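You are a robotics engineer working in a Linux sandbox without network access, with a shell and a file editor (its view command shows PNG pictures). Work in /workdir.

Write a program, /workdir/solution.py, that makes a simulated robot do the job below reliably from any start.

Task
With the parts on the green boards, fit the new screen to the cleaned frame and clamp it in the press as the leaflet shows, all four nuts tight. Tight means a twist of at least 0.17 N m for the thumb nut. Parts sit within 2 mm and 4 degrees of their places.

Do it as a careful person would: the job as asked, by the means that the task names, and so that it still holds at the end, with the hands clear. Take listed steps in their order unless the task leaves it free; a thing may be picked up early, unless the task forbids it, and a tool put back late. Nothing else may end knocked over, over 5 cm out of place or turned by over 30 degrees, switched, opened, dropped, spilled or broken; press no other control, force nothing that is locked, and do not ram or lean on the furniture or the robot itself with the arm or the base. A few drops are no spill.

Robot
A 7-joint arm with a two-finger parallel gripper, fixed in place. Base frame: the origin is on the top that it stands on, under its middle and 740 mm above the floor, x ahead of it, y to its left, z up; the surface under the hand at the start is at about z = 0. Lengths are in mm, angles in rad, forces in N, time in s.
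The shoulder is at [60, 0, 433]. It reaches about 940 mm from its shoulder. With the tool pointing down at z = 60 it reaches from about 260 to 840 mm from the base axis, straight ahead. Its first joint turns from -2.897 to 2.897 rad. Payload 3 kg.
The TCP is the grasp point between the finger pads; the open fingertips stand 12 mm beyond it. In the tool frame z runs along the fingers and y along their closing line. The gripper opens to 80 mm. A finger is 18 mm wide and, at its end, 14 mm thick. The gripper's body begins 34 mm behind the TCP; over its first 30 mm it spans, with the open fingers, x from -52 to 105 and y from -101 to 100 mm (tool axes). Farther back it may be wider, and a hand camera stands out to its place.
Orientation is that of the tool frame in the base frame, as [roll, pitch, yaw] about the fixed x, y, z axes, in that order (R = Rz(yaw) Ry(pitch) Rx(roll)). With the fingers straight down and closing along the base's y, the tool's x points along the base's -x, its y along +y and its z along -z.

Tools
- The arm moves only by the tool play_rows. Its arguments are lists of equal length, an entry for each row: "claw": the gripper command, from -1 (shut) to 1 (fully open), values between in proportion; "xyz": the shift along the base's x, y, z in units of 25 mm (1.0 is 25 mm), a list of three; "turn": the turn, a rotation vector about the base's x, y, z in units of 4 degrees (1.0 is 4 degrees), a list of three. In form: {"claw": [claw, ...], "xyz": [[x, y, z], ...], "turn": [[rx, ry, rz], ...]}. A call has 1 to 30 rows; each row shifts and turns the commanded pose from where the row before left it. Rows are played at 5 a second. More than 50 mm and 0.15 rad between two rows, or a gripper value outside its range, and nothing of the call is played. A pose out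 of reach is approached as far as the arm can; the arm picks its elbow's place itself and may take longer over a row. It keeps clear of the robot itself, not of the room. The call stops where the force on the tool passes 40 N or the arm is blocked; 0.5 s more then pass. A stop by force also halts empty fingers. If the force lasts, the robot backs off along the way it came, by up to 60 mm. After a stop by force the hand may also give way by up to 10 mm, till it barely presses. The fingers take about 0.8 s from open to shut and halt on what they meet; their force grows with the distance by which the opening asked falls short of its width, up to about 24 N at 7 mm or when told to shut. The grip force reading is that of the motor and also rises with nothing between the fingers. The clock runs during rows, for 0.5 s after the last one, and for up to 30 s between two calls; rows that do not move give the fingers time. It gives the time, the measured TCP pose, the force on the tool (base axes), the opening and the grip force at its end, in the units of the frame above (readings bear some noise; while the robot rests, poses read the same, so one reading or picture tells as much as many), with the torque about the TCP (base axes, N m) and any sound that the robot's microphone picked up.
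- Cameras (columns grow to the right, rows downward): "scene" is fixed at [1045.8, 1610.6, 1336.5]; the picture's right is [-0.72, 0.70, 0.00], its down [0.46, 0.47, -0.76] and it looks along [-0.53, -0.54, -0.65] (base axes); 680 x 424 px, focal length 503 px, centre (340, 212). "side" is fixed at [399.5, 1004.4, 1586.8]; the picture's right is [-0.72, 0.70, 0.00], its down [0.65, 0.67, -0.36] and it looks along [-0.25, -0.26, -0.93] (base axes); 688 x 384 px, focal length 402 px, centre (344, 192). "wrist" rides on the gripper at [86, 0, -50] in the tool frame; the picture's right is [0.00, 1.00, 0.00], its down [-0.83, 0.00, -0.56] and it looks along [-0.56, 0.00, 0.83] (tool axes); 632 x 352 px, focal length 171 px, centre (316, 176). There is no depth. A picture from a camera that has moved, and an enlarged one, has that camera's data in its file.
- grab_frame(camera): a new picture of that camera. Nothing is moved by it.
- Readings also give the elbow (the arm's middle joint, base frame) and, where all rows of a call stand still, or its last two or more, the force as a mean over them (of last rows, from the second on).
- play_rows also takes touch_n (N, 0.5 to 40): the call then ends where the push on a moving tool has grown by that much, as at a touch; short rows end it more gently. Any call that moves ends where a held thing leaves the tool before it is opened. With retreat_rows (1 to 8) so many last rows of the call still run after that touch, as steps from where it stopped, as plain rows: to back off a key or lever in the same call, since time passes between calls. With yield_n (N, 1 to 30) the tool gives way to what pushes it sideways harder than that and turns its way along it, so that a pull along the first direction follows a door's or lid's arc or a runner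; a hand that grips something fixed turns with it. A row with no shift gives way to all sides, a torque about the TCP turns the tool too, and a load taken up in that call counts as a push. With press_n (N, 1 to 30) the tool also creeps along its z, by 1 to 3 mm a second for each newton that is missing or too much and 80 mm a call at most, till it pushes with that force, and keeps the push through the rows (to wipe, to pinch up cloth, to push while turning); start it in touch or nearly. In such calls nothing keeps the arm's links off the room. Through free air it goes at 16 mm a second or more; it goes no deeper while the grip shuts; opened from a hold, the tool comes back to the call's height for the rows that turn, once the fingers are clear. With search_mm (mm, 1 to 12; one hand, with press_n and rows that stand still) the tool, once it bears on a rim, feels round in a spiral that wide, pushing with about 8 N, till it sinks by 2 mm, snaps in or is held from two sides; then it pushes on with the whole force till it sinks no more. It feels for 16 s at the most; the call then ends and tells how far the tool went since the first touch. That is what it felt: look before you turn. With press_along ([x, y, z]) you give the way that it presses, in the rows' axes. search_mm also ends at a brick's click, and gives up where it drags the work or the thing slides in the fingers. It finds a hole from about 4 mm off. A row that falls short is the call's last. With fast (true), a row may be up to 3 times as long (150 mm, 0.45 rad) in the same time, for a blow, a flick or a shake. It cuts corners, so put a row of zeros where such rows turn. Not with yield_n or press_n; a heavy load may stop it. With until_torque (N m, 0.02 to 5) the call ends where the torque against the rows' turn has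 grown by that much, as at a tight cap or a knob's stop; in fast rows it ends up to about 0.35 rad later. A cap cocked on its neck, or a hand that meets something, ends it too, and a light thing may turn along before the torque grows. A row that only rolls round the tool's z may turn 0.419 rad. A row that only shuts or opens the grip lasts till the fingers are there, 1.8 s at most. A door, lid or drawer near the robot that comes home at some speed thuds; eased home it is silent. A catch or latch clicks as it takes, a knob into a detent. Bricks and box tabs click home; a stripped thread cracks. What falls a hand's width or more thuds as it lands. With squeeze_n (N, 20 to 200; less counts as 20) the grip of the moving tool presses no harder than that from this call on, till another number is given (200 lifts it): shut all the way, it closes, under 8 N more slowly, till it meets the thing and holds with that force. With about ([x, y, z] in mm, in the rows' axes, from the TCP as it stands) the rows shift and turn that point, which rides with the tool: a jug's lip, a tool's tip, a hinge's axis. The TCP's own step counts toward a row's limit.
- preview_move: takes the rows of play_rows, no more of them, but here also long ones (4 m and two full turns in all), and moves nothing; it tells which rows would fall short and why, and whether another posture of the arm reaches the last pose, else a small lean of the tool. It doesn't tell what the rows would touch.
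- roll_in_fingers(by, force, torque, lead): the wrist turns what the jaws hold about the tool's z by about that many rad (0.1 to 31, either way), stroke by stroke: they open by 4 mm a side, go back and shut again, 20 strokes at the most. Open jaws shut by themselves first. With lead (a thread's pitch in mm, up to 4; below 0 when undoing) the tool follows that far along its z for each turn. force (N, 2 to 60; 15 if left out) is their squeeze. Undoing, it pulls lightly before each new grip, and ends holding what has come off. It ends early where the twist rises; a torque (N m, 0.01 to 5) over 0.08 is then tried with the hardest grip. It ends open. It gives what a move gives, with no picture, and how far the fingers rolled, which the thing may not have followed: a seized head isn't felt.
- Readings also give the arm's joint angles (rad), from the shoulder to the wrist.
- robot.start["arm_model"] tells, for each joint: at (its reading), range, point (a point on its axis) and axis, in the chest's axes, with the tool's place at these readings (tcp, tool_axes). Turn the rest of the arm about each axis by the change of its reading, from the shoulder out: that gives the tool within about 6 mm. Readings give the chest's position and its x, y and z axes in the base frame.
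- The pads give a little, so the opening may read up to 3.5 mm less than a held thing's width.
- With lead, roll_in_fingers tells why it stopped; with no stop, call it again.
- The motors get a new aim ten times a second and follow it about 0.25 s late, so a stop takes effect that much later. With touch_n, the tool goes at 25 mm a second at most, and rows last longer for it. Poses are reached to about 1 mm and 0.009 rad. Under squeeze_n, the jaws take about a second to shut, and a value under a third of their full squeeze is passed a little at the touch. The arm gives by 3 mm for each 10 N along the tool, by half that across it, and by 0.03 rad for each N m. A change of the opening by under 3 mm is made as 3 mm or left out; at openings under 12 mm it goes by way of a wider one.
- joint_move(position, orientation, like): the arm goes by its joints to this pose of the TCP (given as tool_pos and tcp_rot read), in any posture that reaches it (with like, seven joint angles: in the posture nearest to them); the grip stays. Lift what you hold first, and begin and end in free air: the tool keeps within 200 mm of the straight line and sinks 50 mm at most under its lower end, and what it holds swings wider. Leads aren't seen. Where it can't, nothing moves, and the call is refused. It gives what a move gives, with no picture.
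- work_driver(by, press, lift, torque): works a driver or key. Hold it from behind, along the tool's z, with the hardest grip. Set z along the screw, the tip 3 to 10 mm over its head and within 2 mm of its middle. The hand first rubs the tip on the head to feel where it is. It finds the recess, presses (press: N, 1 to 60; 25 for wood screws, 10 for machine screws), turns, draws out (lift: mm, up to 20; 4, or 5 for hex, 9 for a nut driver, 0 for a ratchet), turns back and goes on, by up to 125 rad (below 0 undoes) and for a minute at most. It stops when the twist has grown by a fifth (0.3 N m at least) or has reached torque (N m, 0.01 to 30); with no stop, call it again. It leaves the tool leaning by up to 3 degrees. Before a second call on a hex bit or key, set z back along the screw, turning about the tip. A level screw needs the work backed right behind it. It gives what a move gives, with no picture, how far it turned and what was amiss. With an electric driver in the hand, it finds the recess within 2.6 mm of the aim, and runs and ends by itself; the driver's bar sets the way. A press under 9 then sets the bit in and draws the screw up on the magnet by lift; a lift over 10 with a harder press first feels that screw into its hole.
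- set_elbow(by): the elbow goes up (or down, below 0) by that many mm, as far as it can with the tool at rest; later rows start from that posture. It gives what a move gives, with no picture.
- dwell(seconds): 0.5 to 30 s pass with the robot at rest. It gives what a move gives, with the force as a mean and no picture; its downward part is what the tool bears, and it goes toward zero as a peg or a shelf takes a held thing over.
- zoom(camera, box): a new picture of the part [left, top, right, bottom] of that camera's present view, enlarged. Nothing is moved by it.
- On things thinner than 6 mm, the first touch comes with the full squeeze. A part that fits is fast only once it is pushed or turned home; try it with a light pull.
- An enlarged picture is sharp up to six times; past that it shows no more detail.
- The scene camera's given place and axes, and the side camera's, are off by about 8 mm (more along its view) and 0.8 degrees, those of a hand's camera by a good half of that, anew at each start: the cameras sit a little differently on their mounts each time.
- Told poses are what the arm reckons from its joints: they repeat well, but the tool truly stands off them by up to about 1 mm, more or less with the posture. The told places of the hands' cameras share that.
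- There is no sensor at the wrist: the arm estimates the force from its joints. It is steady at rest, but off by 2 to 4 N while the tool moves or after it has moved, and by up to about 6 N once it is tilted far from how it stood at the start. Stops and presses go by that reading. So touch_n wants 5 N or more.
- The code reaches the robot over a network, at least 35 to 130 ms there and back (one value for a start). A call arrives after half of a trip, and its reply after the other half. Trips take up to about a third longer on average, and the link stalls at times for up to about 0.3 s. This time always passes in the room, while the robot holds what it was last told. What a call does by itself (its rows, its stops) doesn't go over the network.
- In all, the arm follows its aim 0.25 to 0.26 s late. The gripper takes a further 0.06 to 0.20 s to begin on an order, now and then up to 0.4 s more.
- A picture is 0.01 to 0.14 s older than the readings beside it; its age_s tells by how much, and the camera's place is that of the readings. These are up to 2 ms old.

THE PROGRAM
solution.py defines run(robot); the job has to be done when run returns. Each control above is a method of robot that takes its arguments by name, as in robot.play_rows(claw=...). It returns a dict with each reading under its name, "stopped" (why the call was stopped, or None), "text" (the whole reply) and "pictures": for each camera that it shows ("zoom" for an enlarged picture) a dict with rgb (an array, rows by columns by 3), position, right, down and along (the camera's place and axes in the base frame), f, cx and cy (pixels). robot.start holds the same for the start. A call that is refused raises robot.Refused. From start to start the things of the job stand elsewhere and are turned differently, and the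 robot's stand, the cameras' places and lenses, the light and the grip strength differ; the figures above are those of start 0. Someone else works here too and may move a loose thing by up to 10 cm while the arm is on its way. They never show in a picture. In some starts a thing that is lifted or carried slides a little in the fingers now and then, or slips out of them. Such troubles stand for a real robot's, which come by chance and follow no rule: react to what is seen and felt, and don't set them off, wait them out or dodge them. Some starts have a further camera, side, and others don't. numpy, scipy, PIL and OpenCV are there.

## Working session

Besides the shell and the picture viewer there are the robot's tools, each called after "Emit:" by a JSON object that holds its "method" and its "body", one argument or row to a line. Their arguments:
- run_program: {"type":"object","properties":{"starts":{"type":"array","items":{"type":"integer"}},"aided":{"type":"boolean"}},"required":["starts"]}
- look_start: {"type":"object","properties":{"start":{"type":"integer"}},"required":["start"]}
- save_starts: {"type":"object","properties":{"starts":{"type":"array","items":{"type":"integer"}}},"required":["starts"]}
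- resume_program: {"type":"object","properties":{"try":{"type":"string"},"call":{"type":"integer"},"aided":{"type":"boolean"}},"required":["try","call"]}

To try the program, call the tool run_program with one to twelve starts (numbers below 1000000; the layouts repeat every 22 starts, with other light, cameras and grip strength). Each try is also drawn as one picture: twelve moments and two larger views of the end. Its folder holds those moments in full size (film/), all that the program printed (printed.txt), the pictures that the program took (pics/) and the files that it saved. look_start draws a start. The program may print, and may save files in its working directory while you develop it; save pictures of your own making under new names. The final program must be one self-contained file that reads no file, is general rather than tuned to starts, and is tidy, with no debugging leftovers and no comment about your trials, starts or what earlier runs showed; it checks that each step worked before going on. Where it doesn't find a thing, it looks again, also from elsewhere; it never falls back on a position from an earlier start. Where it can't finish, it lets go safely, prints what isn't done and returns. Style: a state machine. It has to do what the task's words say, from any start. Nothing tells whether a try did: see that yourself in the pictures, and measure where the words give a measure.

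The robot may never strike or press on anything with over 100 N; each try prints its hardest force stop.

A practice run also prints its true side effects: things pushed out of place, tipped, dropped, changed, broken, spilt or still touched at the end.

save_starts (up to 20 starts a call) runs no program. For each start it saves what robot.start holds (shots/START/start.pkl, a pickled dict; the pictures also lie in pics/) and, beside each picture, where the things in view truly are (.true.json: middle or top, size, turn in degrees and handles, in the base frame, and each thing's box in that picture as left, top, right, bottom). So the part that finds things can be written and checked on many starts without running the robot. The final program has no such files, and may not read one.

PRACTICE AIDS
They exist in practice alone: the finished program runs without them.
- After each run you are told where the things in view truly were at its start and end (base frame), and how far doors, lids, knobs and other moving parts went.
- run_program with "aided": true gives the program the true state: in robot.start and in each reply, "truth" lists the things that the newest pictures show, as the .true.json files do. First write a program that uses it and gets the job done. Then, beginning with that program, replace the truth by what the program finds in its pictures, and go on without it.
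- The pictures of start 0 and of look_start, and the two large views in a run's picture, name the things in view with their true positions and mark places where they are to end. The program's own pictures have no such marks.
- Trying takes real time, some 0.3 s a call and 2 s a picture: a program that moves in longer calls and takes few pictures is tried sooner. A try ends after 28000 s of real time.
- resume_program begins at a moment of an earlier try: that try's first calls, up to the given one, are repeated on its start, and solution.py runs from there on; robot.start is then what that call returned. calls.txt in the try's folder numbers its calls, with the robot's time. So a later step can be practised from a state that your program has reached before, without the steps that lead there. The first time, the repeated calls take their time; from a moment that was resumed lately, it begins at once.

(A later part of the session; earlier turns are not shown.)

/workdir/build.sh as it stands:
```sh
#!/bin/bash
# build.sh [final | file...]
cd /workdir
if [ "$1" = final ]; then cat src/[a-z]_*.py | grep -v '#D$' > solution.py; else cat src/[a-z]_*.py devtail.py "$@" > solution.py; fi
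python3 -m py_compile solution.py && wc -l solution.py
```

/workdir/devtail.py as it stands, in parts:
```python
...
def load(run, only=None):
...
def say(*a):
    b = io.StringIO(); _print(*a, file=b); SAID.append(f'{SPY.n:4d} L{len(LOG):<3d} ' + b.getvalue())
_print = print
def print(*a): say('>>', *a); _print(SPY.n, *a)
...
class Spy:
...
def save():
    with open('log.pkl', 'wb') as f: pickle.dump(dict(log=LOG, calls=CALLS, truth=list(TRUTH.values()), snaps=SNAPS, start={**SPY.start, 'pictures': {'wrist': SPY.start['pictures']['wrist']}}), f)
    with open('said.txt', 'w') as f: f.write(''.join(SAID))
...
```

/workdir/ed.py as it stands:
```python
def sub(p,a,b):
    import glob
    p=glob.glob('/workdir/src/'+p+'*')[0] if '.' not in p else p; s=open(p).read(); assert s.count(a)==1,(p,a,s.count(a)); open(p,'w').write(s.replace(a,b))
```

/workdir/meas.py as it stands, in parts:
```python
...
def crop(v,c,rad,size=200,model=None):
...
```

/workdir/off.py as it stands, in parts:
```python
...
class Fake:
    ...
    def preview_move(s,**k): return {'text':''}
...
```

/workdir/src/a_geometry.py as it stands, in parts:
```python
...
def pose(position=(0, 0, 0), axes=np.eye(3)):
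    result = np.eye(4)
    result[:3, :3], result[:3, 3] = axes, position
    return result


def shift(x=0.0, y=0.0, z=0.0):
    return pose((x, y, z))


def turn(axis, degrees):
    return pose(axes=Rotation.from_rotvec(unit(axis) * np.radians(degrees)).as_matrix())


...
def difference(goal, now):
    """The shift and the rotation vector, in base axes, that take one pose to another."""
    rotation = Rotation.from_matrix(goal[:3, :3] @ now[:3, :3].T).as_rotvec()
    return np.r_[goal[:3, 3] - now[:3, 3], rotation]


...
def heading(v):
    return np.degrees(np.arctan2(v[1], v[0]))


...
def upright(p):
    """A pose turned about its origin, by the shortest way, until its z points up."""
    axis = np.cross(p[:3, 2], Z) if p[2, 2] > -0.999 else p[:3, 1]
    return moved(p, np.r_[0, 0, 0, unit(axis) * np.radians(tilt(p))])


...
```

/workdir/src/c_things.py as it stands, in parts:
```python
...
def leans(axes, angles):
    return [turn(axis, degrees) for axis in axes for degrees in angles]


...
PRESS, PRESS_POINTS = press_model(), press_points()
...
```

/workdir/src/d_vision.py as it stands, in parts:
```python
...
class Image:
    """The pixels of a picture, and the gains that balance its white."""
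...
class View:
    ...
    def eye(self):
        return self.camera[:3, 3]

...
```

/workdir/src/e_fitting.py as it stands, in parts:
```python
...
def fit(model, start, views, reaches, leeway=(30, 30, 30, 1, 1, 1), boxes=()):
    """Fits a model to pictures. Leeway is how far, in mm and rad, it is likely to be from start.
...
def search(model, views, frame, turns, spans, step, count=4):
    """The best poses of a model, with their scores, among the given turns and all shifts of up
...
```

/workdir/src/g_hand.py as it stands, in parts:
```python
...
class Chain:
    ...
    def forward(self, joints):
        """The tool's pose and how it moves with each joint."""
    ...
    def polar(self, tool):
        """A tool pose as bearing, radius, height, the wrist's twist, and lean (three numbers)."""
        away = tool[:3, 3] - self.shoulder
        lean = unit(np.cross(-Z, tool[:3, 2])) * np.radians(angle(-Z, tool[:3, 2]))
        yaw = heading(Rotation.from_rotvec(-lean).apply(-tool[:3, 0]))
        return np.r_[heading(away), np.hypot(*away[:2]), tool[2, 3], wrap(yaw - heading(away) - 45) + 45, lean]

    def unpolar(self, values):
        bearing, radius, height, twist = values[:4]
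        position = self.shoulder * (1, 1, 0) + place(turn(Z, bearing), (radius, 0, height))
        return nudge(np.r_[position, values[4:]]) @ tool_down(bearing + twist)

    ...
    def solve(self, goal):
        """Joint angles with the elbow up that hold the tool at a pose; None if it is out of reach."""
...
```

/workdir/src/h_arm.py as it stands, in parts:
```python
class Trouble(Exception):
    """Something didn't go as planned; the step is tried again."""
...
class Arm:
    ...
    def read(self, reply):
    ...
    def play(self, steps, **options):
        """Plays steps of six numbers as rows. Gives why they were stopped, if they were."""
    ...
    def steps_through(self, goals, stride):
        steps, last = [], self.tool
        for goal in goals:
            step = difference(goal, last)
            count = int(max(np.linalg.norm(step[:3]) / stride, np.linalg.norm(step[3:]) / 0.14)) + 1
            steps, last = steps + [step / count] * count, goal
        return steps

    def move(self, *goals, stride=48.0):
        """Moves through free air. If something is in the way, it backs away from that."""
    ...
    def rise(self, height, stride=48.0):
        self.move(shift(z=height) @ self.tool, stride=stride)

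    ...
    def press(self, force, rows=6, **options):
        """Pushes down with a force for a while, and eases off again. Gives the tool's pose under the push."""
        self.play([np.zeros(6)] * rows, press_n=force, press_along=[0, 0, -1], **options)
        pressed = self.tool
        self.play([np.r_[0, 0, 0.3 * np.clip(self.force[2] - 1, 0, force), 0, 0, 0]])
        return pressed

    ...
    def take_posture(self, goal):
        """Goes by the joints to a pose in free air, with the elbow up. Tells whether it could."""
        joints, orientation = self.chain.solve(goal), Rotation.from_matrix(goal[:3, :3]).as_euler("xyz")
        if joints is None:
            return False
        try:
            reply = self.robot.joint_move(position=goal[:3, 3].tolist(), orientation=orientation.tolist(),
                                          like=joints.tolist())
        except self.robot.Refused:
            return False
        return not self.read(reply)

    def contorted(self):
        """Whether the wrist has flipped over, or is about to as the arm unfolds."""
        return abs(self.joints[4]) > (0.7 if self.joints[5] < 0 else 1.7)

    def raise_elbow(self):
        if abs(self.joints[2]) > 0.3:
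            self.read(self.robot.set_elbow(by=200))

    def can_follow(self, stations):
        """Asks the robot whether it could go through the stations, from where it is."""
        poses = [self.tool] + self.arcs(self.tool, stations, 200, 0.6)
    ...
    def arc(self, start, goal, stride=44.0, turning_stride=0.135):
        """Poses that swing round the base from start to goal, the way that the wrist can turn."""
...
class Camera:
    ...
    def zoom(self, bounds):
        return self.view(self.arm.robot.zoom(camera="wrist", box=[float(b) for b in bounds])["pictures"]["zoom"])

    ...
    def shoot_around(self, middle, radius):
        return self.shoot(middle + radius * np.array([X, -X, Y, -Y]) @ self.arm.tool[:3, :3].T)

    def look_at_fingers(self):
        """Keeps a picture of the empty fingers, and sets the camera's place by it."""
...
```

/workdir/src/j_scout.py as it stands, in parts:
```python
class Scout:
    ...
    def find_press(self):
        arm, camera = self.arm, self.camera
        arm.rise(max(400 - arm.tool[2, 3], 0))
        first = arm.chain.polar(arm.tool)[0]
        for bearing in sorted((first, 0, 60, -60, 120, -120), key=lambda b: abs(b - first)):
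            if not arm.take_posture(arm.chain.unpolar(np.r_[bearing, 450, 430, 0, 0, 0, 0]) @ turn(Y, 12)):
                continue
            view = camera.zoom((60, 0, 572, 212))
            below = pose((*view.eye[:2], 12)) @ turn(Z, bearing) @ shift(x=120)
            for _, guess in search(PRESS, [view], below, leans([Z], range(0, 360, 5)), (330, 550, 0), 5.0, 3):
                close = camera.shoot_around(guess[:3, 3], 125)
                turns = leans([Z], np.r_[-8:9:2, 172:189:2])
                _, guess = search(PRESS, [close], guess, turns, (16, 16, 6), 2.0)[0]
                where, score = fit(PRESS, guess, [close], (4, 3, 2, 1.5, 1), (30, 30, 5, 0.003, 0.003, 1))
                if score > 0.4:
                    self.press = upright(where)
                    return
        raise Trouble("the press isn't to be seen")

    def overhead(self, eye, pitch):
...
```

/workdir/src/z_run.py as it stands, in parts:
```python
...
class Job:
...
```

```bash
cd /workdir; python3 - <<'E'
from ed import sub
sub('h_', '''        """Goes by the joints to a pose in free air, with the elbow up. Tells whether it could."""
        joints, orientation = self.chain.solve(goal), Rotation.from_matrix(goal[:3, :3]).as_euler("xyz")
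        if joints is None:
            return False
        try:
            reply = self.robot.joint_move(position=goal[:3, 3].tolist(), orientation=orientation.tolist(),
                                          like=joints.tolist())
        except self.robot.Refused:
            return False
        return not self.read(reply)
''', '''        """Goes by the joints to a pose in free air, with the elbow up. Tells whether it could.
        A long way may be refused, above all with a part in hand; it is then gone in stages."""
        joints = self.chain.solve(goal)
        for _ in range(0 if joints is None else 10):
            way = joints - self.joints
            share = next((share for share in (1, 0.5, 0.25, 0.12) if self.set_joints(self.joints + share * way)), 0)
            if share in (0, 1):
                return share == 1
        return False

    def set_joints(self, joints):
        """Goes to a posture. Tells whether the robot found a way there."""
        goal = self.chain.forward(joints)[0]
        orientation = Rotation.from_matrix(goal[:3, :3]).as_euler("xyz")
        try:
            reply = self.robot.joint_move(position=goal[:3, 3].tolist(), orientation=orientation.tolist(),
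                                          like=joints.tolist())
        except self.robot.Refused:
            return False
        return not self.read(reply)
''')
sub('j_', '''        arm, camera = self.arm, self.camera
        arm.rise(max(400 - arm.tool[2, 3], 0))
        first = arm.chain.polar(arm.tool)[0]
        for bearing in sorted((first, 0, 60, -60, 120, -120), key=lambda b: abs(b - first)):
            if not arm.take_posture(arm.chain.unpolar(np.r_[bearing, 450, 430, 0, 0, 0, 0]) @ turn(Y, 12)):
                continue
            view = camera.zoom((60, 0, 572, 212))
            below = pose((*view.eye[:2], 12)) @ turn(Z, bearing) @ shift(x=120)
            for _, guess in search(PRESS, [view], below, leans([Z], range(0, 360, 5)), (330, 550, 0), 5.0, 3):
                close = camera.shoot_around(guess[:3, 3], 125)
                turns = leans([Z], np.r_[-8:9:2, 172:189:2])
                _, guess = search(PRESS, [close], guess, turns, (16, 16, 6), 2.0)[0]
                where, score = fit(PRESS, guess, [close], (4, 3, 2, 1.5, 1), (30, 30, 5, 0.003, 0.003, 1))
                if score > 0.4:
                    self.press = upright(where)
                    return
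        raise Trouble("the press isn't to be seen")
''', '''        """Looks for the press from high up, and from further sides till it is clear where its arrow points."""
        first = self.arm.chain.polar(self.arm.tool)[0]
        for bearing in sorted((first, 0, 60, -60, 120, -120), key=lambda b: abs(b - first)):
            lead, where = self.sight_press(bearing)
            if where is not None:
                break
        else:
            raise Trouble("the press isn't to be seen")
        for aside in (0, 22, -22):
            if lead < 0.1:
                other = self.sight_press(heading(where[:3, 3] - self.arm.chain.shoulder) + aside)
                lead, where = other if other[0] > lead else (lead, where)
        self.press = upright(where)

    def sight_press(self, bearing):
        """Looks along a bearing. Gives by how much the press fits better than it would the other way round,
        and its pose, which is None if it isn't in view."""
        arm, camera = self.arm, self.camera
        lookout = arm.chain.unpolar(np.r_[bearing, 450, 430, 0, 0, 0, 0]) @ turn(Y, 12)
        if not arm.take_posture(lookout):
            arm.rise(max(400 - arm.tool[2, 3], 0))
            arm.move(*arm.arc(arm.tool, lookout))
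        view = camera.zoom((60, 0, 572, 212))
        below = pose((*view.eye[:2], 12)) @ turn(Z, bearing) @ shift(x=120)
        for _, guess in search(PRESS, [view], below, leans([Z], range(0, 360, 5)), (330, 550, 0), 5.0, 3):
            close = camera.shoot_around(guess[:3, 3], 125)
            (score, guess), (rival, _) = search(PRESS, [close], guess, leans([Z], np.r_[-8:9:2, 172:189:2]), (16, 16, 6), 2.0, 2)
            where, share = fit(PRESS, guess, [close], (4, 3, 2, 1.5, 1), (30, 30, 5, 0.003, 0.003, 1))
            say('  press?', '%.0f %.2f %.2f %.2f' % (bearing, score, rival, share), where[:3, 3], heading(where[:3, 0]))  #D
            if score + share > 1:
                return score - rival, where
        return 0, None
''')
E
cat > exp.py <<'E'
def run(robot):
    global SPY
    SPY = Spy(robot); job = Job(SPY); np.set_printoptions(precision=2)
    _print(job.arm.tool[:3, 3], job.arm.joints)
    job.camera.look_at_fingers(); job.scout.find_press(); _print(job.arm.joints, job.scout.press[:3, 3], heading(job.scout.press[:3, 0])); _print(''.join(s[:110] + '\n' * (len(s) > 110) for s in SAID))
E
./build.sh exp.py
```

```text
2468 solution.py
```

Emit:
{"method": "run_program", "body": {
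  "starts": [32,29,10],
  "aided": true
}}

```text
start 32: the program ran to its end; ended at 9 s after 9 calls; force stops 0; side effects: none; picture: runs/041_start32/film.png
truly, at the start (base frame, mm): cleaned phone frame middle [177.0, 783.0, 17.0], turned -90.0 degrees; replacement screen middle [256.0, 782.0, 15.0], turned -90.0 degrees; pressure pad middle [332.0, 375.0, 17.0], turned 0.0 degrees; press plate middle [303.0, 713.0, 29.0], turned 88.0 degrees; end stop middle [484.0, 299.0, 9.0], turned 60.0 degrees; end stop middle [43.0, 381.0, 9.0], turned -176.0 degrees; stop sleeve middle [13.0, 533.0, 8.0], turned -124.0 degrees; stop sleeve middle [157.0, 495.0, 8.0], turned 160.0 degrees; stop sleeve middle [91.0, 447.0, 8.0], turned -132.0 degrees; thumb nut middle [375.0, 315.0, 13.0], turned 106.0 degrees; thumb nut middle [383.0, 604.0, 8.0], turned 53.0 degrees; thumb nut middle [278.0, 312.0, 13.0], turned 74.0 degrees; thumb nut middle [276.0, 260.0, 13.0], turned 149.0 degrees
truly, at the end (base frame, mm): cleaned phone frame middle [177.0, 783.0, 17.0], turned -90.0 degrees; selfie camera middle [142.0, 373.0, 15.0], turned -90.0 degrees; fingerprint reader middle [106.0, 599.0, 2.0], turned 125.0 degrees; replacement screen middle [256.0, 782.0, 15.0], turned -90.0 degrees; pressure pad middle [332.0, 375.0, 17.0], turned 0.0 degrees; press plate middle [303.0, 713.0, 29.0], turned 88.0 degrees; end stop middle [484.0, 299.0, 9.0], turned 60.0 degrees; end stop middle [43.0, 381.0, 9.0], turned -176.0 degrees; stop sleeve middle [13.0, 533.0, 8.0], turned -124.0 degrees; stop sleeve middle [157.0, 495.0, 8.0], turned 160.0 degrees; stop sleeve middle [340.0, 514.0, 8.0], turned -27.0 degrees; stop sleeve middle [91.0, 447.0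, 8.0], turned -132.0 degrees; thumb nut middle [375.0, 315.0, 13.0], turned 106.0 degrees; thumb nut middle [383.0, 604.0, 8.0], turned 53.0 degrees; thumb nut middle [278.0, 312.0, 13.0], turned 74.0 degrees; thumb nut middle [276.0, 260.0, 13.0], turned 149.0 degrees
[-87.30 324.40 317.30] [ 0.90 -0.88  1.16  2.75  0.93  1.09  1.32]
[ 0.33 -1.15  1.23  2.13  0.89  1.77 -0.77] [243.95 549.82  17.83] 89.46783298631361
   2 L0     REFUSED joint_move it found no way there; nothing moved {'position': [-126.00527180636607, 409.524
   3 L0     REFUSED joint_move it found no way there; nothing moved {'position': [-160.82793314488663, 335.995
   4 L0     REFUSED joint_move it found no way there; nothing moved {'position': [-145.37498709046196, 324.733
   5 L0     REFUSED joint_move it found no way there; nothing moved {'position': [-121.20646499540827, 324.440
   9 L0     press? 114 0.85 0.72 0.41 [243.95 549.82  17.83] 89.46784261254763

start 29: the program ran to its end; ended at 5 s after 4 calls; force stops 0; side effects: none; picture: runs/041_start29/film.png
truly, at the start (base frame, mm): cleaned phone frame middle [663.0, 550.0, 17.0], turned -138.0 degrees; fingerprint reader middle [251.0, 307.0, 2.0], turned 11.0 degrees; replacement screen middle [714.0, 492.0, 14.0], turned -138.0 degrees; pressure pad middle [500.0, 101.0, 17.0], turned -45.0 degrees; press plate middle [691.0, 383.0, 29.0], turned -174.0 degrees; end stop middle [516.0, 176.0, 8.0], turned -144.0 degrees; end stop middle [555.0, -82.0, 9.0], turned 142.0 degrees; stop sleeve middle [455.0, 73.0, 13.0], turned -69.0 degrees; stop sleeve middle [339.0, 124.0, 13.0], turned -119.0 degrees; stop sleeve middle [277.0, 93.0, 7.0], turned 136.0 degrees; stop sleeve middle [232.0, 274.0, 8.0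], turned 151.0 degrees; thumb nut middle [534.0, 470.0, 8.0], turned -112.0 degrees; thumb nut middle [634.0, 163.0, 8.0], turned 151.0 degrees; thumb nut middle [409.0, 365.0, 8.0], turned -5.0 degrees; thumb nut middle [286.0, 254.0, 8.0], turned -99.0 degrees
truly, at the end (base frame, mm): cleaned phone frame middle [663.0, 550.0, 17.0], turned -138.0 degrees; replacement screen middle [714.0, 492.0, 14.0], turned -138.0 degrees; pressure pad middle [500.0, 101.0, 17.0], turned -45.0 degrees; press plate middle [691.0, 383.0, 29.0], turned -174.0 degrees; end stop middle [516.0, 176.0, 8.0], turned -144.0 degrees; end stop middle [555.0, -82.0, 9.0], turned 142.0 degrees; stop sleeve middle [455.0, 73.0, 13.0], turned -69.0 degrees; stop sleeve middle [339.0, 124.0, 13.0], turned -119.0 degrees; stop sleeve middle [277.0, 93.0, 7.0], turned 136.0 degrees; thumb nut middle [534.0, 470.0, 8.0], turned -112.0 degrees; thumb nut middle [634.0, 163.0, 8.0], turned 151.0 degrees; thumb nut middle [409.0, 365.0, 8.0], turned -5.0 degrees; thumb nut middle [286.0, 254.0, 8.0], turned -99.0 degrees
[307.30 374.80 360.80] [ 0.95 -0.20  0.03  2.49  0.01  0.85  0.98]
[ 1.01 -0.17 -0.02  2.23 -0.01  1.29  0.00] [563.20 287.51  18.02] 44.747659744070994
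   4 L0     press? 57 0.92 0.75 0.37 [563.20 287.51  18.02] 44.74766241528067

start 10: the program ran to its end; ended at 5 s after 4 calls; force stops 0; side effects: none; picture: runs/041_start10/film.png
truly, at the start (base frame, mm): cleaned phone frame middle [177.0, 783.0, 17.0], turned -90.0 degrees; replacement screen middle [255.0, 782.0, 15.0], turned -90.0 degrees; pressure pad middle [332.0, 375.0, 17.0], turned 0.0 degrees; press plate middle [303.0, 713.0, 29.0], turned 88.0 degrees; end stop middle [484.0, 299.0, 9.0], turned 60.0 degrees; end stop middle [43.0, 381.0, 9.0], turned -176.0 degrees; stop sleeve middle [13.0, 533.0, 8.0], turned -124.0 degrees; stop sleeve middle [157.0, 495.0, 8.0], turned 160.0 degrees; stop sleeve middle [91.0, 447.0, 8.0], turned -132.0 degrees; thumb nut middle [375.0, 315.0, 13.0], turned 106.0 degrees; thumb nut middle [383.0, 604.0, 8.0], turned 53.0 degrees; thumb nut middle [278.0, 312.0, 13.0], turned 74.0 degrees
truly, at the end (base frame, mm): cleaned phone frame middle [177.0, 783.0, 17.0], turned -90.0 degrees; fingerprint reader middle [106.0, 599.0, 2.0], turned 125.0 degrees; replacement screen middle [255.0, 782.0, 15.0], turned -90.0 degrees; pressure pad middle [332.0, 375.0, 17.0], turned 0.0 degrees; press plate middle [303.0, 713.0, 29.0], turned 88.0 degrees; end stop middle [484.0, 299.0, 9.0], turned 60.0 degrees; end stop middle [43.0, 381.0, 9.0], turned -176.0 degrees; stop sleeve middle [157.0, 495.0, 8.0], turned 160.0 degrees; stop sleeve middle [340.0, 514.0, 8.0], turned -27.0 degrees; stop sleeve middle [91.0, 447.0, 8.0], turned -132.0 degrees; thumb nut middle [375.0, 315.0, 13.0], turned 106.0 degrees; thumb nut middle [383.0, 604.0, 8.0], turned 53.0 degrees; thumb nut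 middle [278.0, 312.0, 13.0], turned 74.0 degrees; thumb nut middle [276.0, 260.0, 13.0], turned 149.0 degrees
[-107.60  530.90  293.20] [ 2.23  0.22 -0.36  2.18  0.11  0.75  1.80]
[ 1.85 -0.17  0.03  2.23  0.00  1.29 -0.00] [245.26 553.62  17.75] 89.43344339268809
   4 L0     press? 108 0.98 0.76 0.39 [245.26 553.62  17.75] 89.43344227950081
```

```bash
cd /workdir; ls runs/041_start32/ runs/041_start32/film runs/041_start32/pics; python3 -c "
from PIL import Image
import glob
fs=sorted(glob.glob('runs/041_start32/pics/000_s*.png'))+sorted(glob.glob('runs/041_start32/film/*'))[-1:]
ims=[Image.open(f).convert('RGB') for f in fs]; print([i.size for i in ims])
W=sum(i.size[0] for i in ims); H=max(i.size[1] for i in ims); o=Image.new('RGB',(W,H)); x=0
for i in ims: o.paste(i,(x,0)); x+=i.size[0]
o.save('v/a.png')"
```

```text
runs/041_start32/:
calls.txt
film
film.png
pics
printed.txt
solution.py

runs/041_start32/film:
00_0s.png
01_0s.png
02_0s.png
03_7s.png
04_7s.png
05_7s.png
06_7s.png
07_7s.png
08_7s.png
09_9s.png
10_9s.png
11_9s.png

runs/041_start32/pics:
000_scene.json
000_scene.png
000_side.json
000_side.png
000_wrist.json
000_wrist.png
001_zoom.json
001_zoom.png
009_zoom.json
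009_zoom.png
010_zoom.json
010_zoom.png
[(680, 424), (688, 384), (640, 400)]
```

View /workdir/v/a.png

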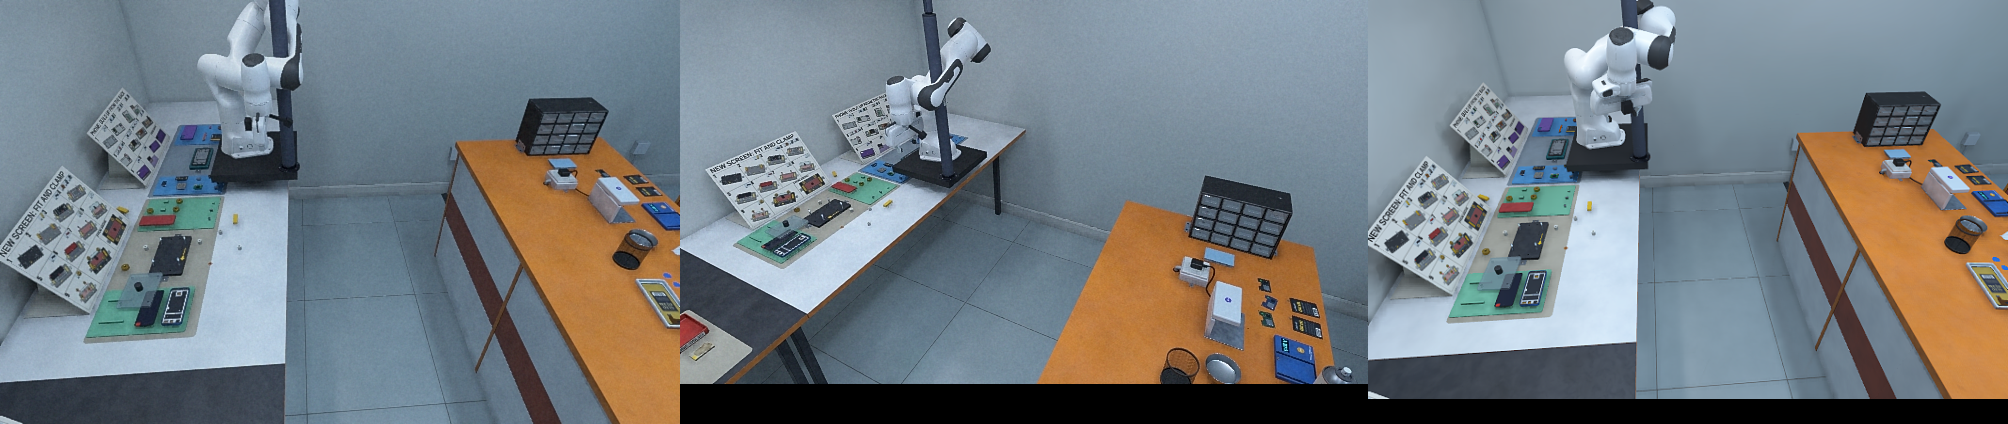

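```bash
cd /workdir; python3 - <<'E'
from ed import sub
sub('j_', '''        lookout = arm.chain.unpolar(np.r_[bearing, 450, 430, 0, 0, 0, 0]) @ turn(Y, 12)
        if not arm.take_posture(lookout):
            arm.rise(max(400 - arm.tool[2, 3], 0))
            arm.move(*arm.arc(arm.tool, lookout))
''', '''        lookout, off_mast = (arm.chain.unpolar(np.r_[b, 450, 430, 0, 0, 0, 0]) @ turn(Y, 12) for b in (bearing, bearing / 2))
        if not arm.take_posture(lookout):
            arm.rise(max(400 - arm.tool[2, 3], 0))
            arm.move(*arm.arc(arm.tool, off_mast))
            say('  off mast', arm.joints, arm.reply['elbow'])  #D
            if not arm.take_posture(lookout):
                arm.move(*arm.arc(arm.tool, lookout))
''')
E
./build.sh exp.py
```

```text
2471 solution.py
```

Emit:
{"method": "run_program", "body": {
  "starts": [32],
  "aided": true
}}

```text
start 32: the program crashed; ended at 4 s after 7 calls; force stops 0; side effects: none; picture: runs/042_start32/film.png
truly, at the start (base frame, mm): cleaned phone frame middle [177.0, 783.0, 17.0], turned -90.0 degrees; replacement screen middle [256.0, 782.0, 15.0], turned -90.0 degrees; pressure pad middle [332.0, 375.0, 17.0], turned 0.0 degrees; press plate middle [303.0, 713.0, 29.0], turned 88.0 degrees; end stop middle [484.0, 299.0, 9.0], turned 60.0 degrees; end stop middle [43.0, 381.0, 9.0], turned -176.0 degrees; stop sleeve middle [13.0, 533.0, 8.0], turned -124.0 degrees; stop sleeve middle [157.0, 495.0, 8.0], turned 160.0 degrees; stop sleeve middle [91.0, 447.0, 8.0], turned -132.0 degrees; thumb nut middle [375.0, 315.0, 13.0], turned 106.0 degrees; thumb nut middle [383.0, 604.0, 8.0], turned 53.0 degrees; thumb nut middle [278.0, 312.0, 13.0], turned 74.0 degrees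; thumb nut middle [276.0, 260.0, 13.0], turned 149.0 degrees
truly, at the end (base frame, mm): cleaned phone frame middle [177.0, 783.0, 17.0], turned -90.0 degrees; fingerprint reader middle [106.0, 599.0, 2.0], turned 125.0 degrees; replacement screen middle [256.0, 782.0, 15.0], turned -90.0 degrees; pressure pad middle [332.0, 375.0, 17.0], turned 0.0 degrees; press plate middle [303.0, 713.0, 29.0], turned 88.0 degrees; end stop middle [484.0, 299.0, 9.0], turned 60.0 degrees; end stop middle [43.0, 381.0, 9.0], turned -176.0 degrees; stop sleeve middle [13.0, 533.0, 8.0], turned -124.0 degrees; stop sleeve middle [157.0, 495.0, 8.0], turned 160.0 degrees; stop sleeve middle [340.0, 514.0, 8.0], turned -27.0 degrees; stop sleeve middle [91.0, 447.0, 8.0], turned -132.0 degrees; thumb nut middle [375.0, 315.0, 13.0], turned 106.0 degrees; thumb nut middle [383.0, 604.0, 8.0], turned 53.0 degrees; thumb nut middle [278.0, 312.0, 13.0], turned 74.0 degrees; thumb nut middle [276.0, 260.0, 13.0], turned 149.0 degrees
[-87.30 324.40 317.30] [ 0.90 -0.88  1.16  2.75  0.93  1.09  1.32]
Traceback (most recent call last):
  File "solution.py", line 2471, in run
    job.camera.look_at_fingers(); job.scout.find_press(); _print(job.arm.joints, job.scout.press[:3, 3], heading(job.scout.press[:3, 0])); _print(''.join(s[:110] + '\n' * (len(s) > 110) for s in SAID))
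                                  ~~~~~~~~~~~~~~~~~~~~^^
  File "solution.py", line 1350, in find_press
    lead, where = self.sight_press(bearing)
                  ~~~~~~~~~~~~~~~~^^^^^^^^^
  File "solution.py", line 1368, in sight_press
    arm.move(*arm.arc(arm.tool, off_mast))
    ~~~~~~~~^^^^^^^^^^^^^^^^^^^^^^^^^^^^^^
  File "solution.py", line 1012, in move
    raise Trouble("a move fell short")
<run_path>.Trouble: a move fell short
```

```bash
cd /workdir; cat > exp.py <<'E'
def run(robot):
    global SPY
    SPY = Spy(robot); job = Job(SPY); arm = job.arm; ch = arm.chain; np.set_printoptions(precision=2)
    b, r, h, tw = ch.polar(arm.tool)[:4]; _print(b, r, h, tw)
    look = ch.unpolar(np.r_[b, 450, 430, 0, 0, 0, 0]) @ turn(Y, 12)
    def prev(tag, goal):
        poses = [arm.tool] + arm.arc(arm.tool, goal); rows = np.array([difference(q, p) for p, q in zip(poses, poses[1:])])[:30]
        _print(tag, robot.preview_move(claw=[1] * len(rows), xyz=(rows[:, :3] / 25).tolist(), turn=(np.degrees(rows[:, 3:]) / 4).tolist())['text'][:300].replace('\n', ' | '))
    prev('swing', ch.unpolar(np.r_[60, r, h, tw, 0, 0, 0])); prev('out', ch.unpolar(np.r_[b, 650, 400, tw, 0, 0, 0]))
    _print(robot.set_elbow(by=200)['text'][-300:].replace('\n', ' | '))
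    for rr in (450, 520, 590, 660):
        arm.play(arm.steps_through(arm.arc(arm.tool, ch.unpolar(np.r_[b, rr, 400, tw, 0, 0, 0])), 48)); _print(rr, arm.tool[:3, 3], arm.joints, arm.reply['elbow'], arm.reply['text'].split('\n')[-1][:150])
        arm.raise_elbow(); _print('  elbow', arm.joints)
        if arm.take_posture(look): _print('ok', arm.joints); break
E
./build.sh exp.py
```

```text
2480 solution.py
```

Emit:
{"method": "run_program", "body": {
  "starts": [32],
  "aided": true
}}

```text
start 32: the program ran to its end; ended at 25 s after 48 calls; force stops 0; side effects: none; picture: runs/043_start32/film.png
truly, at the start (base frame, mm): cleaned phone frame middle [177.0, 783.0, 17.0], turned -90.0 degrees; replacement screen middle [256.0, 782.0, 15.0], turned -90.0 degrees; pressure pad middle [332.0, 375.0, 17.0], turned 0.0 degrees; press plate middle [303.0, 713.0, 29.0], turned 88.0 degrees; end stop middle [484.0, 299.0, 9.0], turned 60.0 degrees; end stop middle [43.0, 381.0, 9.0], turned -176.0 degrees; stop sleeve middle [13.0, 533.0, 8.0], turned -124.0 degrees; stop sleeve middle [157.0, 495.0, 8.0], turned 160.0 degrees; stop sleeve middle [91.0, 447.0, 8.0], turned -132.0 degrees; thumb nut middle [375.0, 315.0, 13.0], turned 106.0 degrees; thumb nut middle [383.0, 604.0, 8.0], turned 53.0 degrees; thumb nut middle [278.0, 312.0, 13.0], turned 74.0 degrees; thumb nut middle [276.0, 260.0, 13.0], turned 149.0 degrees
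truly, at the end (base frame, mm): cleaned phone frame middle [177.0, 783.0, 17.0], turned -90.0 degrees; replacement screen middle [256.0, 782.0, 15.0], turned -90.0 degrees; pressure pad middle [332.0, 375.0, 17.0], turned 0.0 degrees; press plate middle [303.0, 713.0, 29.0], turned 88.0 degrees; end stop middle [484.0, 299.0, 9.0], turned 60.0 degrees; end stop middle [43.0, 381.0, 9.0], turned -176.0 degrees; thumb nut middle [375.0, 315.0, 13.0], turned 106.0 degrees; thumb nut middle [383.0, 604.0, 8.0], turned 53.0 degrees; thumb nut middle [278.0, 312.0, 13.0], turned 74.0 degrees; thumb nut middle [276.0, 260.0, 13.0], turned 149.0 degrees
114.45060795156027 356.35882197582816 317.3 -114.54186028048179
swing would fall short: row 2, 3, 4, 5, 6, 7, 8 (row 2: the arm would meet the robot's body; short by 21.0 mm and 0.052 rad; another posture of the arm reaches the last pose)
out would fall short: row 7 (row 7: the arm would meet the robot's body; short by 20.0 mm and 0.0 rad; another posture of the arm reaches the last pose)
ue: [0.02, 0.0, 0.0] | opening: 80.2 | finger_force: 0.1 | joint angles: [0.904, -0.883, 1.157, 2.745, 0.927, 1.087, 1.318] | elbow: [-136.8, -129.0, 659.0] | out of reach, approached as far as the arm can: row 1 | chest position: [0.2, 0.0, 433.0] | chest axes: [[1.0, 0.0, 0.0], [0.0, 1.0, 0.0], [0.0, 0.0, 1.0]]
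450 [-125.80  409.80  400.30] [ 0.50 -1.10  1.22  2.35  1.00  1.47  1.25] [-212.1, -62.0, 602.1] chest axes: [[1.0, 0.0, 0.0], [0.0, 1.0, 0.0], [0.0, 0.0, 1.0]]
  elbow [ 0.50 -1.10  1.22  2.35  1.00  1.47  1.25]
520 [-155.60  473.80  399.70] [ 0.29 -1.10  1.35  2.12  1.06  1.51  1.28] [-225.0, -0.2, 591.9] chest axes: [[1.0, -0.0001, 0.0], [0.0001, 1.0, 0.0], [0.0, 0.0, 1.0]]
  elbow [ 0.29 -1.10  1.35  2.12  1.06  1.50  1.28]
590 [-184.20  537.90  399.00] [ 0.07 -1.11  1.46  1.87  1.10  1.54  1.33] [-224.1, 61.2, 581.1] chest axes: [[1.0, -0.0002, 0.0001], [0.0002, 1.0, 0.0], [-0.0001, 0.0, 1.0]]
  elbow [ 0.09 -1.01  1.51  1.87  1.02  1.47  1.37]
660 [-199.40  570.10  399.80] [-0.06 -1.28  1.40  1.71  1.26  1.69  1.33] [-234.1, 98.0, 536.0] chest axes: [[1.0, 0.0, 0.0], [0.0, 1.0, 0.0], [0.0, 0.0, 1.0]]
  elbow [-0.06 -1.28  1.41  1.71  1.26  1.69  1.33]
```

```bash
cd /workdir; python3 - <<'E'
import pickle,glob,numpy as np
np.set_printoptions(precision=2,suppress=True)
for f in sorted(glob.glob('shots/*/start.pkl'),key=lambda f:int(f.split('/')[1])):
    s=pickle.load(open(f,'rb')); p=np.array(s['tool_pos'])
    print(f.split('/')[1],p,'%.0f %.0f'%(np.degrees(np.arctan2(p[1],p[0]-60)),np.hypot(p[0]-60,p[1])),np.array(s['joint angles']))
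for f in sorted(glob.glob('runs/032*/log.pkl')):
    s=pickle.load(open(f,'rb'))['start']; p=np.array(s['tool_pos'])
    print(f.split('/')[1],p,'%.0f %.0f'%(np.degrees(np.arctan2(p[1],p[0]-60)),np.hypot(p[0]-60,p[1])),np.array(s['joint angles']))
E
python3 -c "
import pickle; s=pickle.load(open('/workdir/shots/0/start.pkl','rb')); print(s.keys()); print(s['arm_model'])"
```

```text
0 [507.5 236.3 291.6] 28 506 [ 0.49  0.09 -0.    2.36  0.    0.69  0.48]
1 [390.3 396.8 262.8] 50 516 [ 0.84  0.17  0.03  2.34 -0.01  0.63  0.89]
2 [313.1 370.  325.2] 56 448 [ 0.94 -0.14  0.03  2.53  0.01  0.75  0.97]
3 [508.9 233.4 297.6] 27 506 [0.47 0.07 0.01 2.36 0.   0.71 0.48]
4 [ 444.8 -193.5  326.6] -27 431 [ 0.39 -0.29 -0.88  2.57 -0.32  0.78 -0.23]
5 [202.8 387.3 260.6] 70 413 [ 1.2  -0.08  0.02  2.68  0.    0.54  1.22]
6 [339.3 429.9 326.6] 57 513 [0.98 0.04 0.01 2.32 0.   0.79 0.99]
7 [424.3 286.  352.3] 38 463 [ 0.61 -0.14  0.05  2.46  0.01  0.83  0.66]
8 [335.5 337.3 354.5] 51 436 [ 0.86 -0.23  0.02  2.54  0.01  0.83  0.88]
9 [371.4 261.5 354.2] 40 407 [ 0.65 -0.32  0.05  2.63  0.02  0.83  0.68]
10 [-107.6  530.9  293.2] 108 557 [ 2.23  0.22 -0.36  2.18  0.11  0.75  1.8 ]
11 [476.  -90.9 269.1] -12 426 [ 0.72 -0.12 -0.96  2.63 -0.17  0.58 -0.09]
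12 [506.5  39.1 306.8] 5 448 [ 0.05 -0.1   0.04  2.54  0.01  0.7   0.08]
13 [391.1 377.2 265.5] 49 502 [0.85 0.13 0.   2.39 0.   0.62 0.85]
14 [324.5 337.8 267.8] 52 429 [ 0.86 -0.06  0.05  2.63  0.01  0.57  0.9 ]
15 [287.6 390.4 354.2] 60 452 [ 1.02 -0.18  0.03  2.49  0.01  0.83  1.04]
16 [390.7 287.4 258.4] 41 438 [ 0.7  -0.01  0.01  2.6   0.    0.55  0.72]
17 [ -1.8 460.  314.9] 98 464 [ 1.   -0.09  0.71  2.48  0.09  0.73  1.64]
18 [282.6 393.7 299.5] 61 452 [ 1.   -0.07  0.05  2.54  0.01  0.68  1.05]
19 [ 495.8 -259.8  261.8] -31 507 [-1.2   0.19  0.65  2.37 -0.19  0.63 -0.4 ]
032_start22 [310.1 301.4 335.4] 50 392 [ 0.83 -0.33  0.05  2.7   0.02  0.78  0.86]
032_start23 [549.5  24.9 265.1] 3 490 [-0.01  0.1   0.07  2.43 -0.01  0.61  0.06]
032_start26 [197.3 362.4 360.2] 69 388 [ 1.19 -0.39  0.02  2.68  0.01  0.86  1.2 ]
032_start28 [265.9 406.1 266.4] 63 455 [1.09 0.01 0.01 2.54 0.   0.58 1.1 ]
032_start29 [307.3 374.8 360.8] 57 449 [ 0.95 -0.2   0.03  2.49  0.01  0.85  0.98]
032_start30 [335.  395.3 334.1] 55 482 [ 0.93 -0.06  0.04  2.42  0.    0.79  0.96]
032_start31 [ 498.4 -121.8  281.2] -16 455 [-0.27 -0.02  0.    2.54  0.    0.63 -0.27]
032_start32 [-87.3 324.4 317.3] 114 356 [ 0.9  -0.88  1.16  2.75  0.93  1.09  1.32]
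032_start33 [557.8  50.1 254.2] 6 500 [ 0.1   0.15  0.    2.4  -0.    0.59  0.1 ]
032_start38 [480.3 218.9 324.3] 28 474 [ 0.44 -0.07  0.04  2.45  0.    0.76  0.47]
032_start39 [339.5 310.  281.8] 48 417 [ 0.81 -0.13  0.03  2.66  0.01  0.61  0.83]
032_start40 [458.6  40.5 331.6] 6 401 [ 0.07 -0.29  0.03  2.67  0.01  0.76  0.09]
dict_keys(['stopped', 'text', 't', 'tool_pos', 'tcp_rot', 'ft_force', 'ft_torque', 'opening', 'finger_force', 'joint angles', 'elbow', 'chest position', 'chest axes', 'pictures', 'arm_model'])
{'at': [0.48799, 0.08465, -0.00227, 2.36265, 0.00017, 0.69412, 0.48503], 'range': [[-2.86234, 2.86234], [-1.72788, 1.72788], [-2.86234, 2.86234], [0.10472, 3.03687], [-2.86234, 2.86234], [-0.57596, 3.12414], [-3.64774, 2.07694]], 'point': [[60.0, 0.0, 0.0], [60.0, 0.0, 0.0], [83.6, 12.5, 314.9], [156.3, 50.9, 307.9], [429.7, 195.2, 65.6], [429.7, 195.2, 65.6], [507.5, 236.2, -41.4]], 'axis': [[0.0, 0.0, 1.0], [-0.4689, 0.8833, 0.0], [0.0747, 0.0397, 0.9964], [-0.4668, 0.8843, -0.0002], [0.5659, 0.2986, -0.7685], [-0.4667, 0.8844, 0.0], [0.0001, 0.0, -1.0]], 'slides': [False, False, False, False, False, False, False], 'tcp': [507.5, 236.2, -141.4], 'tool_axes': [[-1.0, -0.0006, -0.0001], [-0.0006, 1.0, 0.0], [0.0001, 0.0, -1.0]]}
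```

Emit:
{"method": "save_starts", "body": {
  "starts": [2210,2232,2254,2276,2298,2320,2342,2364,2386,2408,2217,2239,2261,2283,2305,2327]
}}

```text
shots/2210: start.pkl, pics/000_scene.true.json, pics/000_wrist.true.json, pics/000_side.true.json
shots/2232: start.pkl, pics/000_scene.true.json, pics/000_wrist.true.json, pics/000_side.true.json
shots/2254: start.pkl, pics/000_scene.true.json, pics/000_wrist.true.json, pics/000_side.true.json
shots/2276: start.pkl, pics/000_scene.true.json, pics/000_wrist.true.json, pics/000_side.true.json
shots/2298: start.pkl, pics/000_scene.true.json, pics/000_wrist.true.json, pics/000_side.true.json
shots/2320: start.pkl, pics/000_scene.true.json, pics/000_wrist.true.json, pics/000_side.true.json
shots/2342: start.pkl, pics/000_scene.true.json, pics/000_wrist.true.json, pics/000_side.true.json
shots/2364: start.pkl, pics/000_scene.true.json, pics/000_wrist.true.json, pics/000_side.true.json
shots/2386: start.pkl, pics/000_scene.true.json, pics/000_wrist.true.json, pics/000_side.true.json
shots/2408: start.pkl, pics/000_scene.true.json, pics/000_wrist.true.json, pics/000_side.true.json
shots/2217: start.pkl, pics/000_scene.true.json, pics/000_wrist.true.json, pics/000_side.true.json
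shots/2239: start.pkl, pics/000_scene.true.json, pics/000_wrist.true.json, pics/000_side.true.json
shots/2261: start.pkl, pics/000_scene.true.json, pics/000_wrist.true.json, pics/000_side.true.json
shots/2283: start.pkl, pics/000_scene.true.json, pics/000_wrist.true.json, pics/000_side.true.json
shots/2305: start.pkl, pics/000_scene.true.json, pics/000_wrist.true.json, pics/000_side.true.json
shots/2327: start.pkl, pics/000_scene.true.json, pics/000_wrist.true.json, pics/000_side.true.json
```

```bash
cd /workdir; python3 - <<'E'
import pickle,glob,json,numpy as np
np.set_printoptions(precision=2,suppress=True)
for f in sorted(glob.glob('shots/2???/start.pkl')):
    s=pickle.load(open(f,'rb')); p=np.array(s['tool_pos']); n=int(f.split('/')[1])
    T=json.load(open(f.replace('start.pkl','pics/000_scene.true.json'))); T=T if isinstance(T,list) else T['things']
    fr=[t for t in T if 'frame' in t['name']]
    print(n,n%22,p,'%.0f %.0f'%(np.degrees(np.arctan2(p[1],p[0]-60)),np.hypot(p[0]-60,p[1])),np.array(s['joint angles']),[(t.get('middle',t.get('centre')),t.get('turn',t.get('yaw'))) for t in fr])
E
```

```text
2210 10 [218.6 344.2 299.9] 65 379 [ 1.11 -0.28  0.03  2.77  0.02  0.66  1.13] [([177.0, 783.0, 17.0], -90.0)]
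2217 17 [221.7 502.7 253.4] 72 528 [ 1.25  0.22  0.01  2.3  -0.    0.62  1.26] [([129.0, 732.0, 17.0], -79.0)]
2232 10 [388.7 291.  274.6] 42 439 [ 0.7  -0.05  0.02  2.59  0.    0.59  0.72] [([177.0, 783.0, 17.0], -90.0)]
2239 17 [230.5 357.3 344.9] 64 396 [ 1.09 -0.34  0.03  2.67  0.01  0.81  1.11] [([130.0, 732.0, 17.0], -79.0)]
2254 10 [128.  520.9 327.2] 83 525 [1.44 0.07 0.01 2.27 0.   0.8  1.44] [([177.0, 783.0, 17.0], -90.0)]
2261 17 [273.1 379.3 267.5] 61 435 [ 1.02 -0.04  0.04  2.61  0.    0.57  1.06] [([129.0, 732.0, 17.0], -79.0)]
2276 10 [277.9 398.  310.5] 61 454 [ 1.01 -0.09  0.06  2.52  0.01  0.71  1.06] [([177.0, 783.0, 17.0], -90.0)]
2283 17 [372.  354.8 310. ] 49 472 [ 0.82 -0.04  0.03  2.46  0.    0.72  0.85] [([130.0, 732.0, 17.0], -79.0)]
2298 10 [421.3 346.8 356.6] 44 501 [ 0.74 -0.04  0.02  2.33  0.    0.86  0.76] [([177.0, 783.0, 17.0], -90.0)]
2305 17 [201.  384.  313.8] 70 409 [ 1.18 -0.23  0.04  2.66  0.02  0.7   1.21] [([130.0, 732.0, 17.0], -79.0)]
2320 10 [452.7 329.3 330.7] 40 512 [0.69 0.03 0.01 2.31 0.   0.8  0.7 ] [([177.0, 783.0, 17.0], -90.0)]
2327 17 [467.2 131.5 316.4] 18 428 [ 0.16 -0.18  0.16  2.6   0.04  0.72  0.28] [([130.0, 732.0, 17.0], -79.0)]
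2342 10 [472.6 299.1 328. ] 36 510 [0.62 0.03 0.01 2.32 0.   0.79 0.63] [([177.0, 783.0, 17.0], -90.0)]
2364 10 [162.2 513.  329.3] 79 523 [ 1.36  0.06  0.02  2.28 -0.    0.8   1.38] [([177.0, 783.0, 17.0], -90.0)]
2386 10 [-201.3  501.3  257.4] 118 565 [ 2.33  0.31 -0.28  2.16  0.13  0.69  1.96] [([177.0, 783.0, 17.0], -90.0)]
2408 10 [-132.9  419.1  286.6] 115 461 [ 1.49 -0.02  0.52  2.52  0.02  0.65  1.99] [([177.0, 783.0, 17.0], -90.0)]
```

```bash
cd /workdir; python3 - <<'E'
import json,numpy as np
np.set_printoptions(precision=0,suppress=True)
def ray(f,u,v):
    c=json.load(open(f)); return np.array(c['position']), np.array(c['along'])+np.array(c['right'])*(u-c['cx'])/c['f']+np.array(c['down'])*(v-c['cy'])/c['f']
for f,u,v in (('scene',289,166),('side',944-680,172)):
    o,d=ray(f'runs/041_start32/pics/000_{f}.json',u,v); print(o+d*(105-o[2])/d[2])
E
python3 -c "
from PIL import Image
a=Image.open('runs/041_start32/pics/000_side.png').convert('RGB').crop((160,0,360,200)).resize((600,600),Image.BICUBIC)
b=Image.open('shots/2386/pics/000_side.png').convert('RGB'); c=Image.open('shots/2386/pics/000_scene.png').convert('RGB')
o=Image.new('RGB',(1290,820)); o.paste(a,(0,0)); o.paste(b,(600,0)); o.paste(c,(600,390)); o.save('v/a.png')"
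```

```text
[-141.  163.  105.]
[-138.  168.  105.]
```

View /workdir/v/a.png

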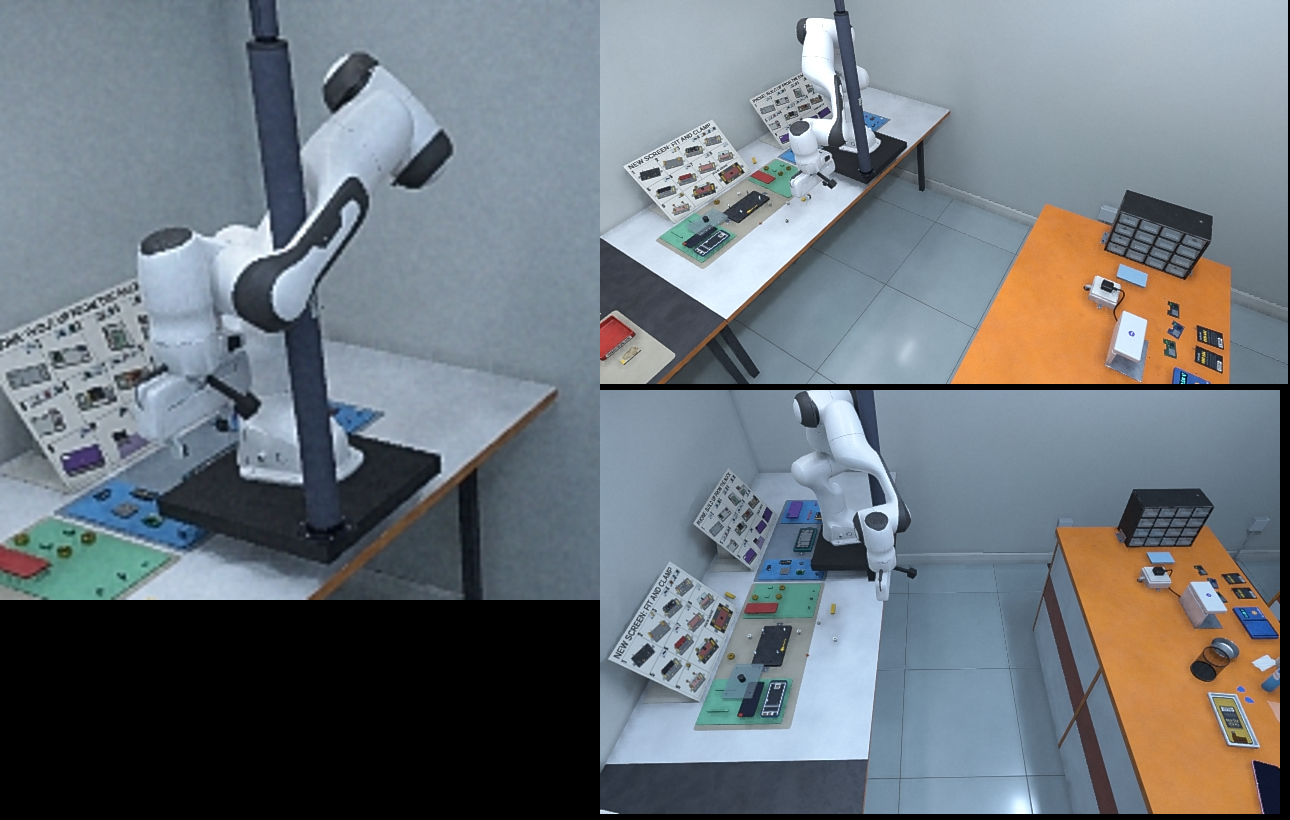

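```bash
cd /workdir; python3 - <<'E'
from ed import sub
sub('j_', '''        lookout, off_mast = (arm.chain.unpolar(np.r_[b, 450, 430, 0, 0, 0, 0]) @ turn(Y, 12) for b in (bearing, bearing / 2))
        if not arm.take_posture(lookout):
            arm.rise(max(400 - arm.tool[2, 3], 0))
            arm.move(*arm.arc(arm.tool, off_mast))
            say('  off mast', arm.joints, arm.reply['elbow'])  #D
            if not arm.take_posture(lookout):
                arm.move(*arm.arc(arm.tool, lookout))
''', '''        if not arm.take_posture(self.lookout(bearing)):
            return 0, None
''')
sub('j_', '''    def find_press(self):
        """Looks for the press from high up, and from further sides till it is clear where its arrow points."""
        first = self.arm.chain.polar(self.arm.tool)[0]
        for bearing in sorted((first, 0, 60, -60, 120, -120), key=lambda b: abs(b - first)):
''', '''    def lookout(self, bearing, radius=450):
        return self.arm.chain.unpolar(np.r_[bearing, radius, 430, 0, 0, 0, 0]) @ turn(Y, 12)

    def round_mast(self):
        """Frees an arm that is caught behind the mast on its stand, by going the other way round."""
        arm = self.arm
        arm.play(arm.steps_through(arm.arc(arm.tool, self.lookout(175, 380)), 30))
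        say('  off mast', arm.tool[:3, 3], arm.joints, arm.reply['elbow'])  #D
        for bearing in (-150, -100, -50, 0):
            arm.take_posture(self.lookout(bearing, 380))
            say('  round', arm.tool[:3, 3], arm.joints, arm.reply['elbow'])  #D

    def find_press(self):
        """Looks for the press from high up, and from further sides till it is clear where its arrow points."""
        start = self.arm.chain.polar(self.arm.tool)[0]
        first = min(start, 85)
        if not self.arm.take_posture(self.lookout(first)) and start > first:
            self.round_mast()
        for bearing in sorted((first, 0, 60, -60, -120), key=lambda b: abs(b - first)):
''')
sub('h_', '''            way = joints - self.joints
''', '''            way = joints - self.joints
            if abs(way).max() < 0.05:
                return True
''')
E
cat > exp.py <<'E'
def run(robot):
    global SPY
    SPY = Spy(robot); job = Job(SPY); np.set_printoptions(precision=2)
    _print(job.arm.tool[:3, 3], job.arm.joints)
    try: job.camera.look_at_fingers(); job.scout.find_press(); _print(job.arm.joints, job.scout.press[:3, 3], heading(job.scout.press[:3, 0]))
    except Trouble as t: _print(t)
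    _print(''.join(s[:130] + '\n' * (len(s) > 130) for s in SAID if 'REFUSED' not in s))
E
./build.sh exp.py
```

```text
2485 solution.py
```

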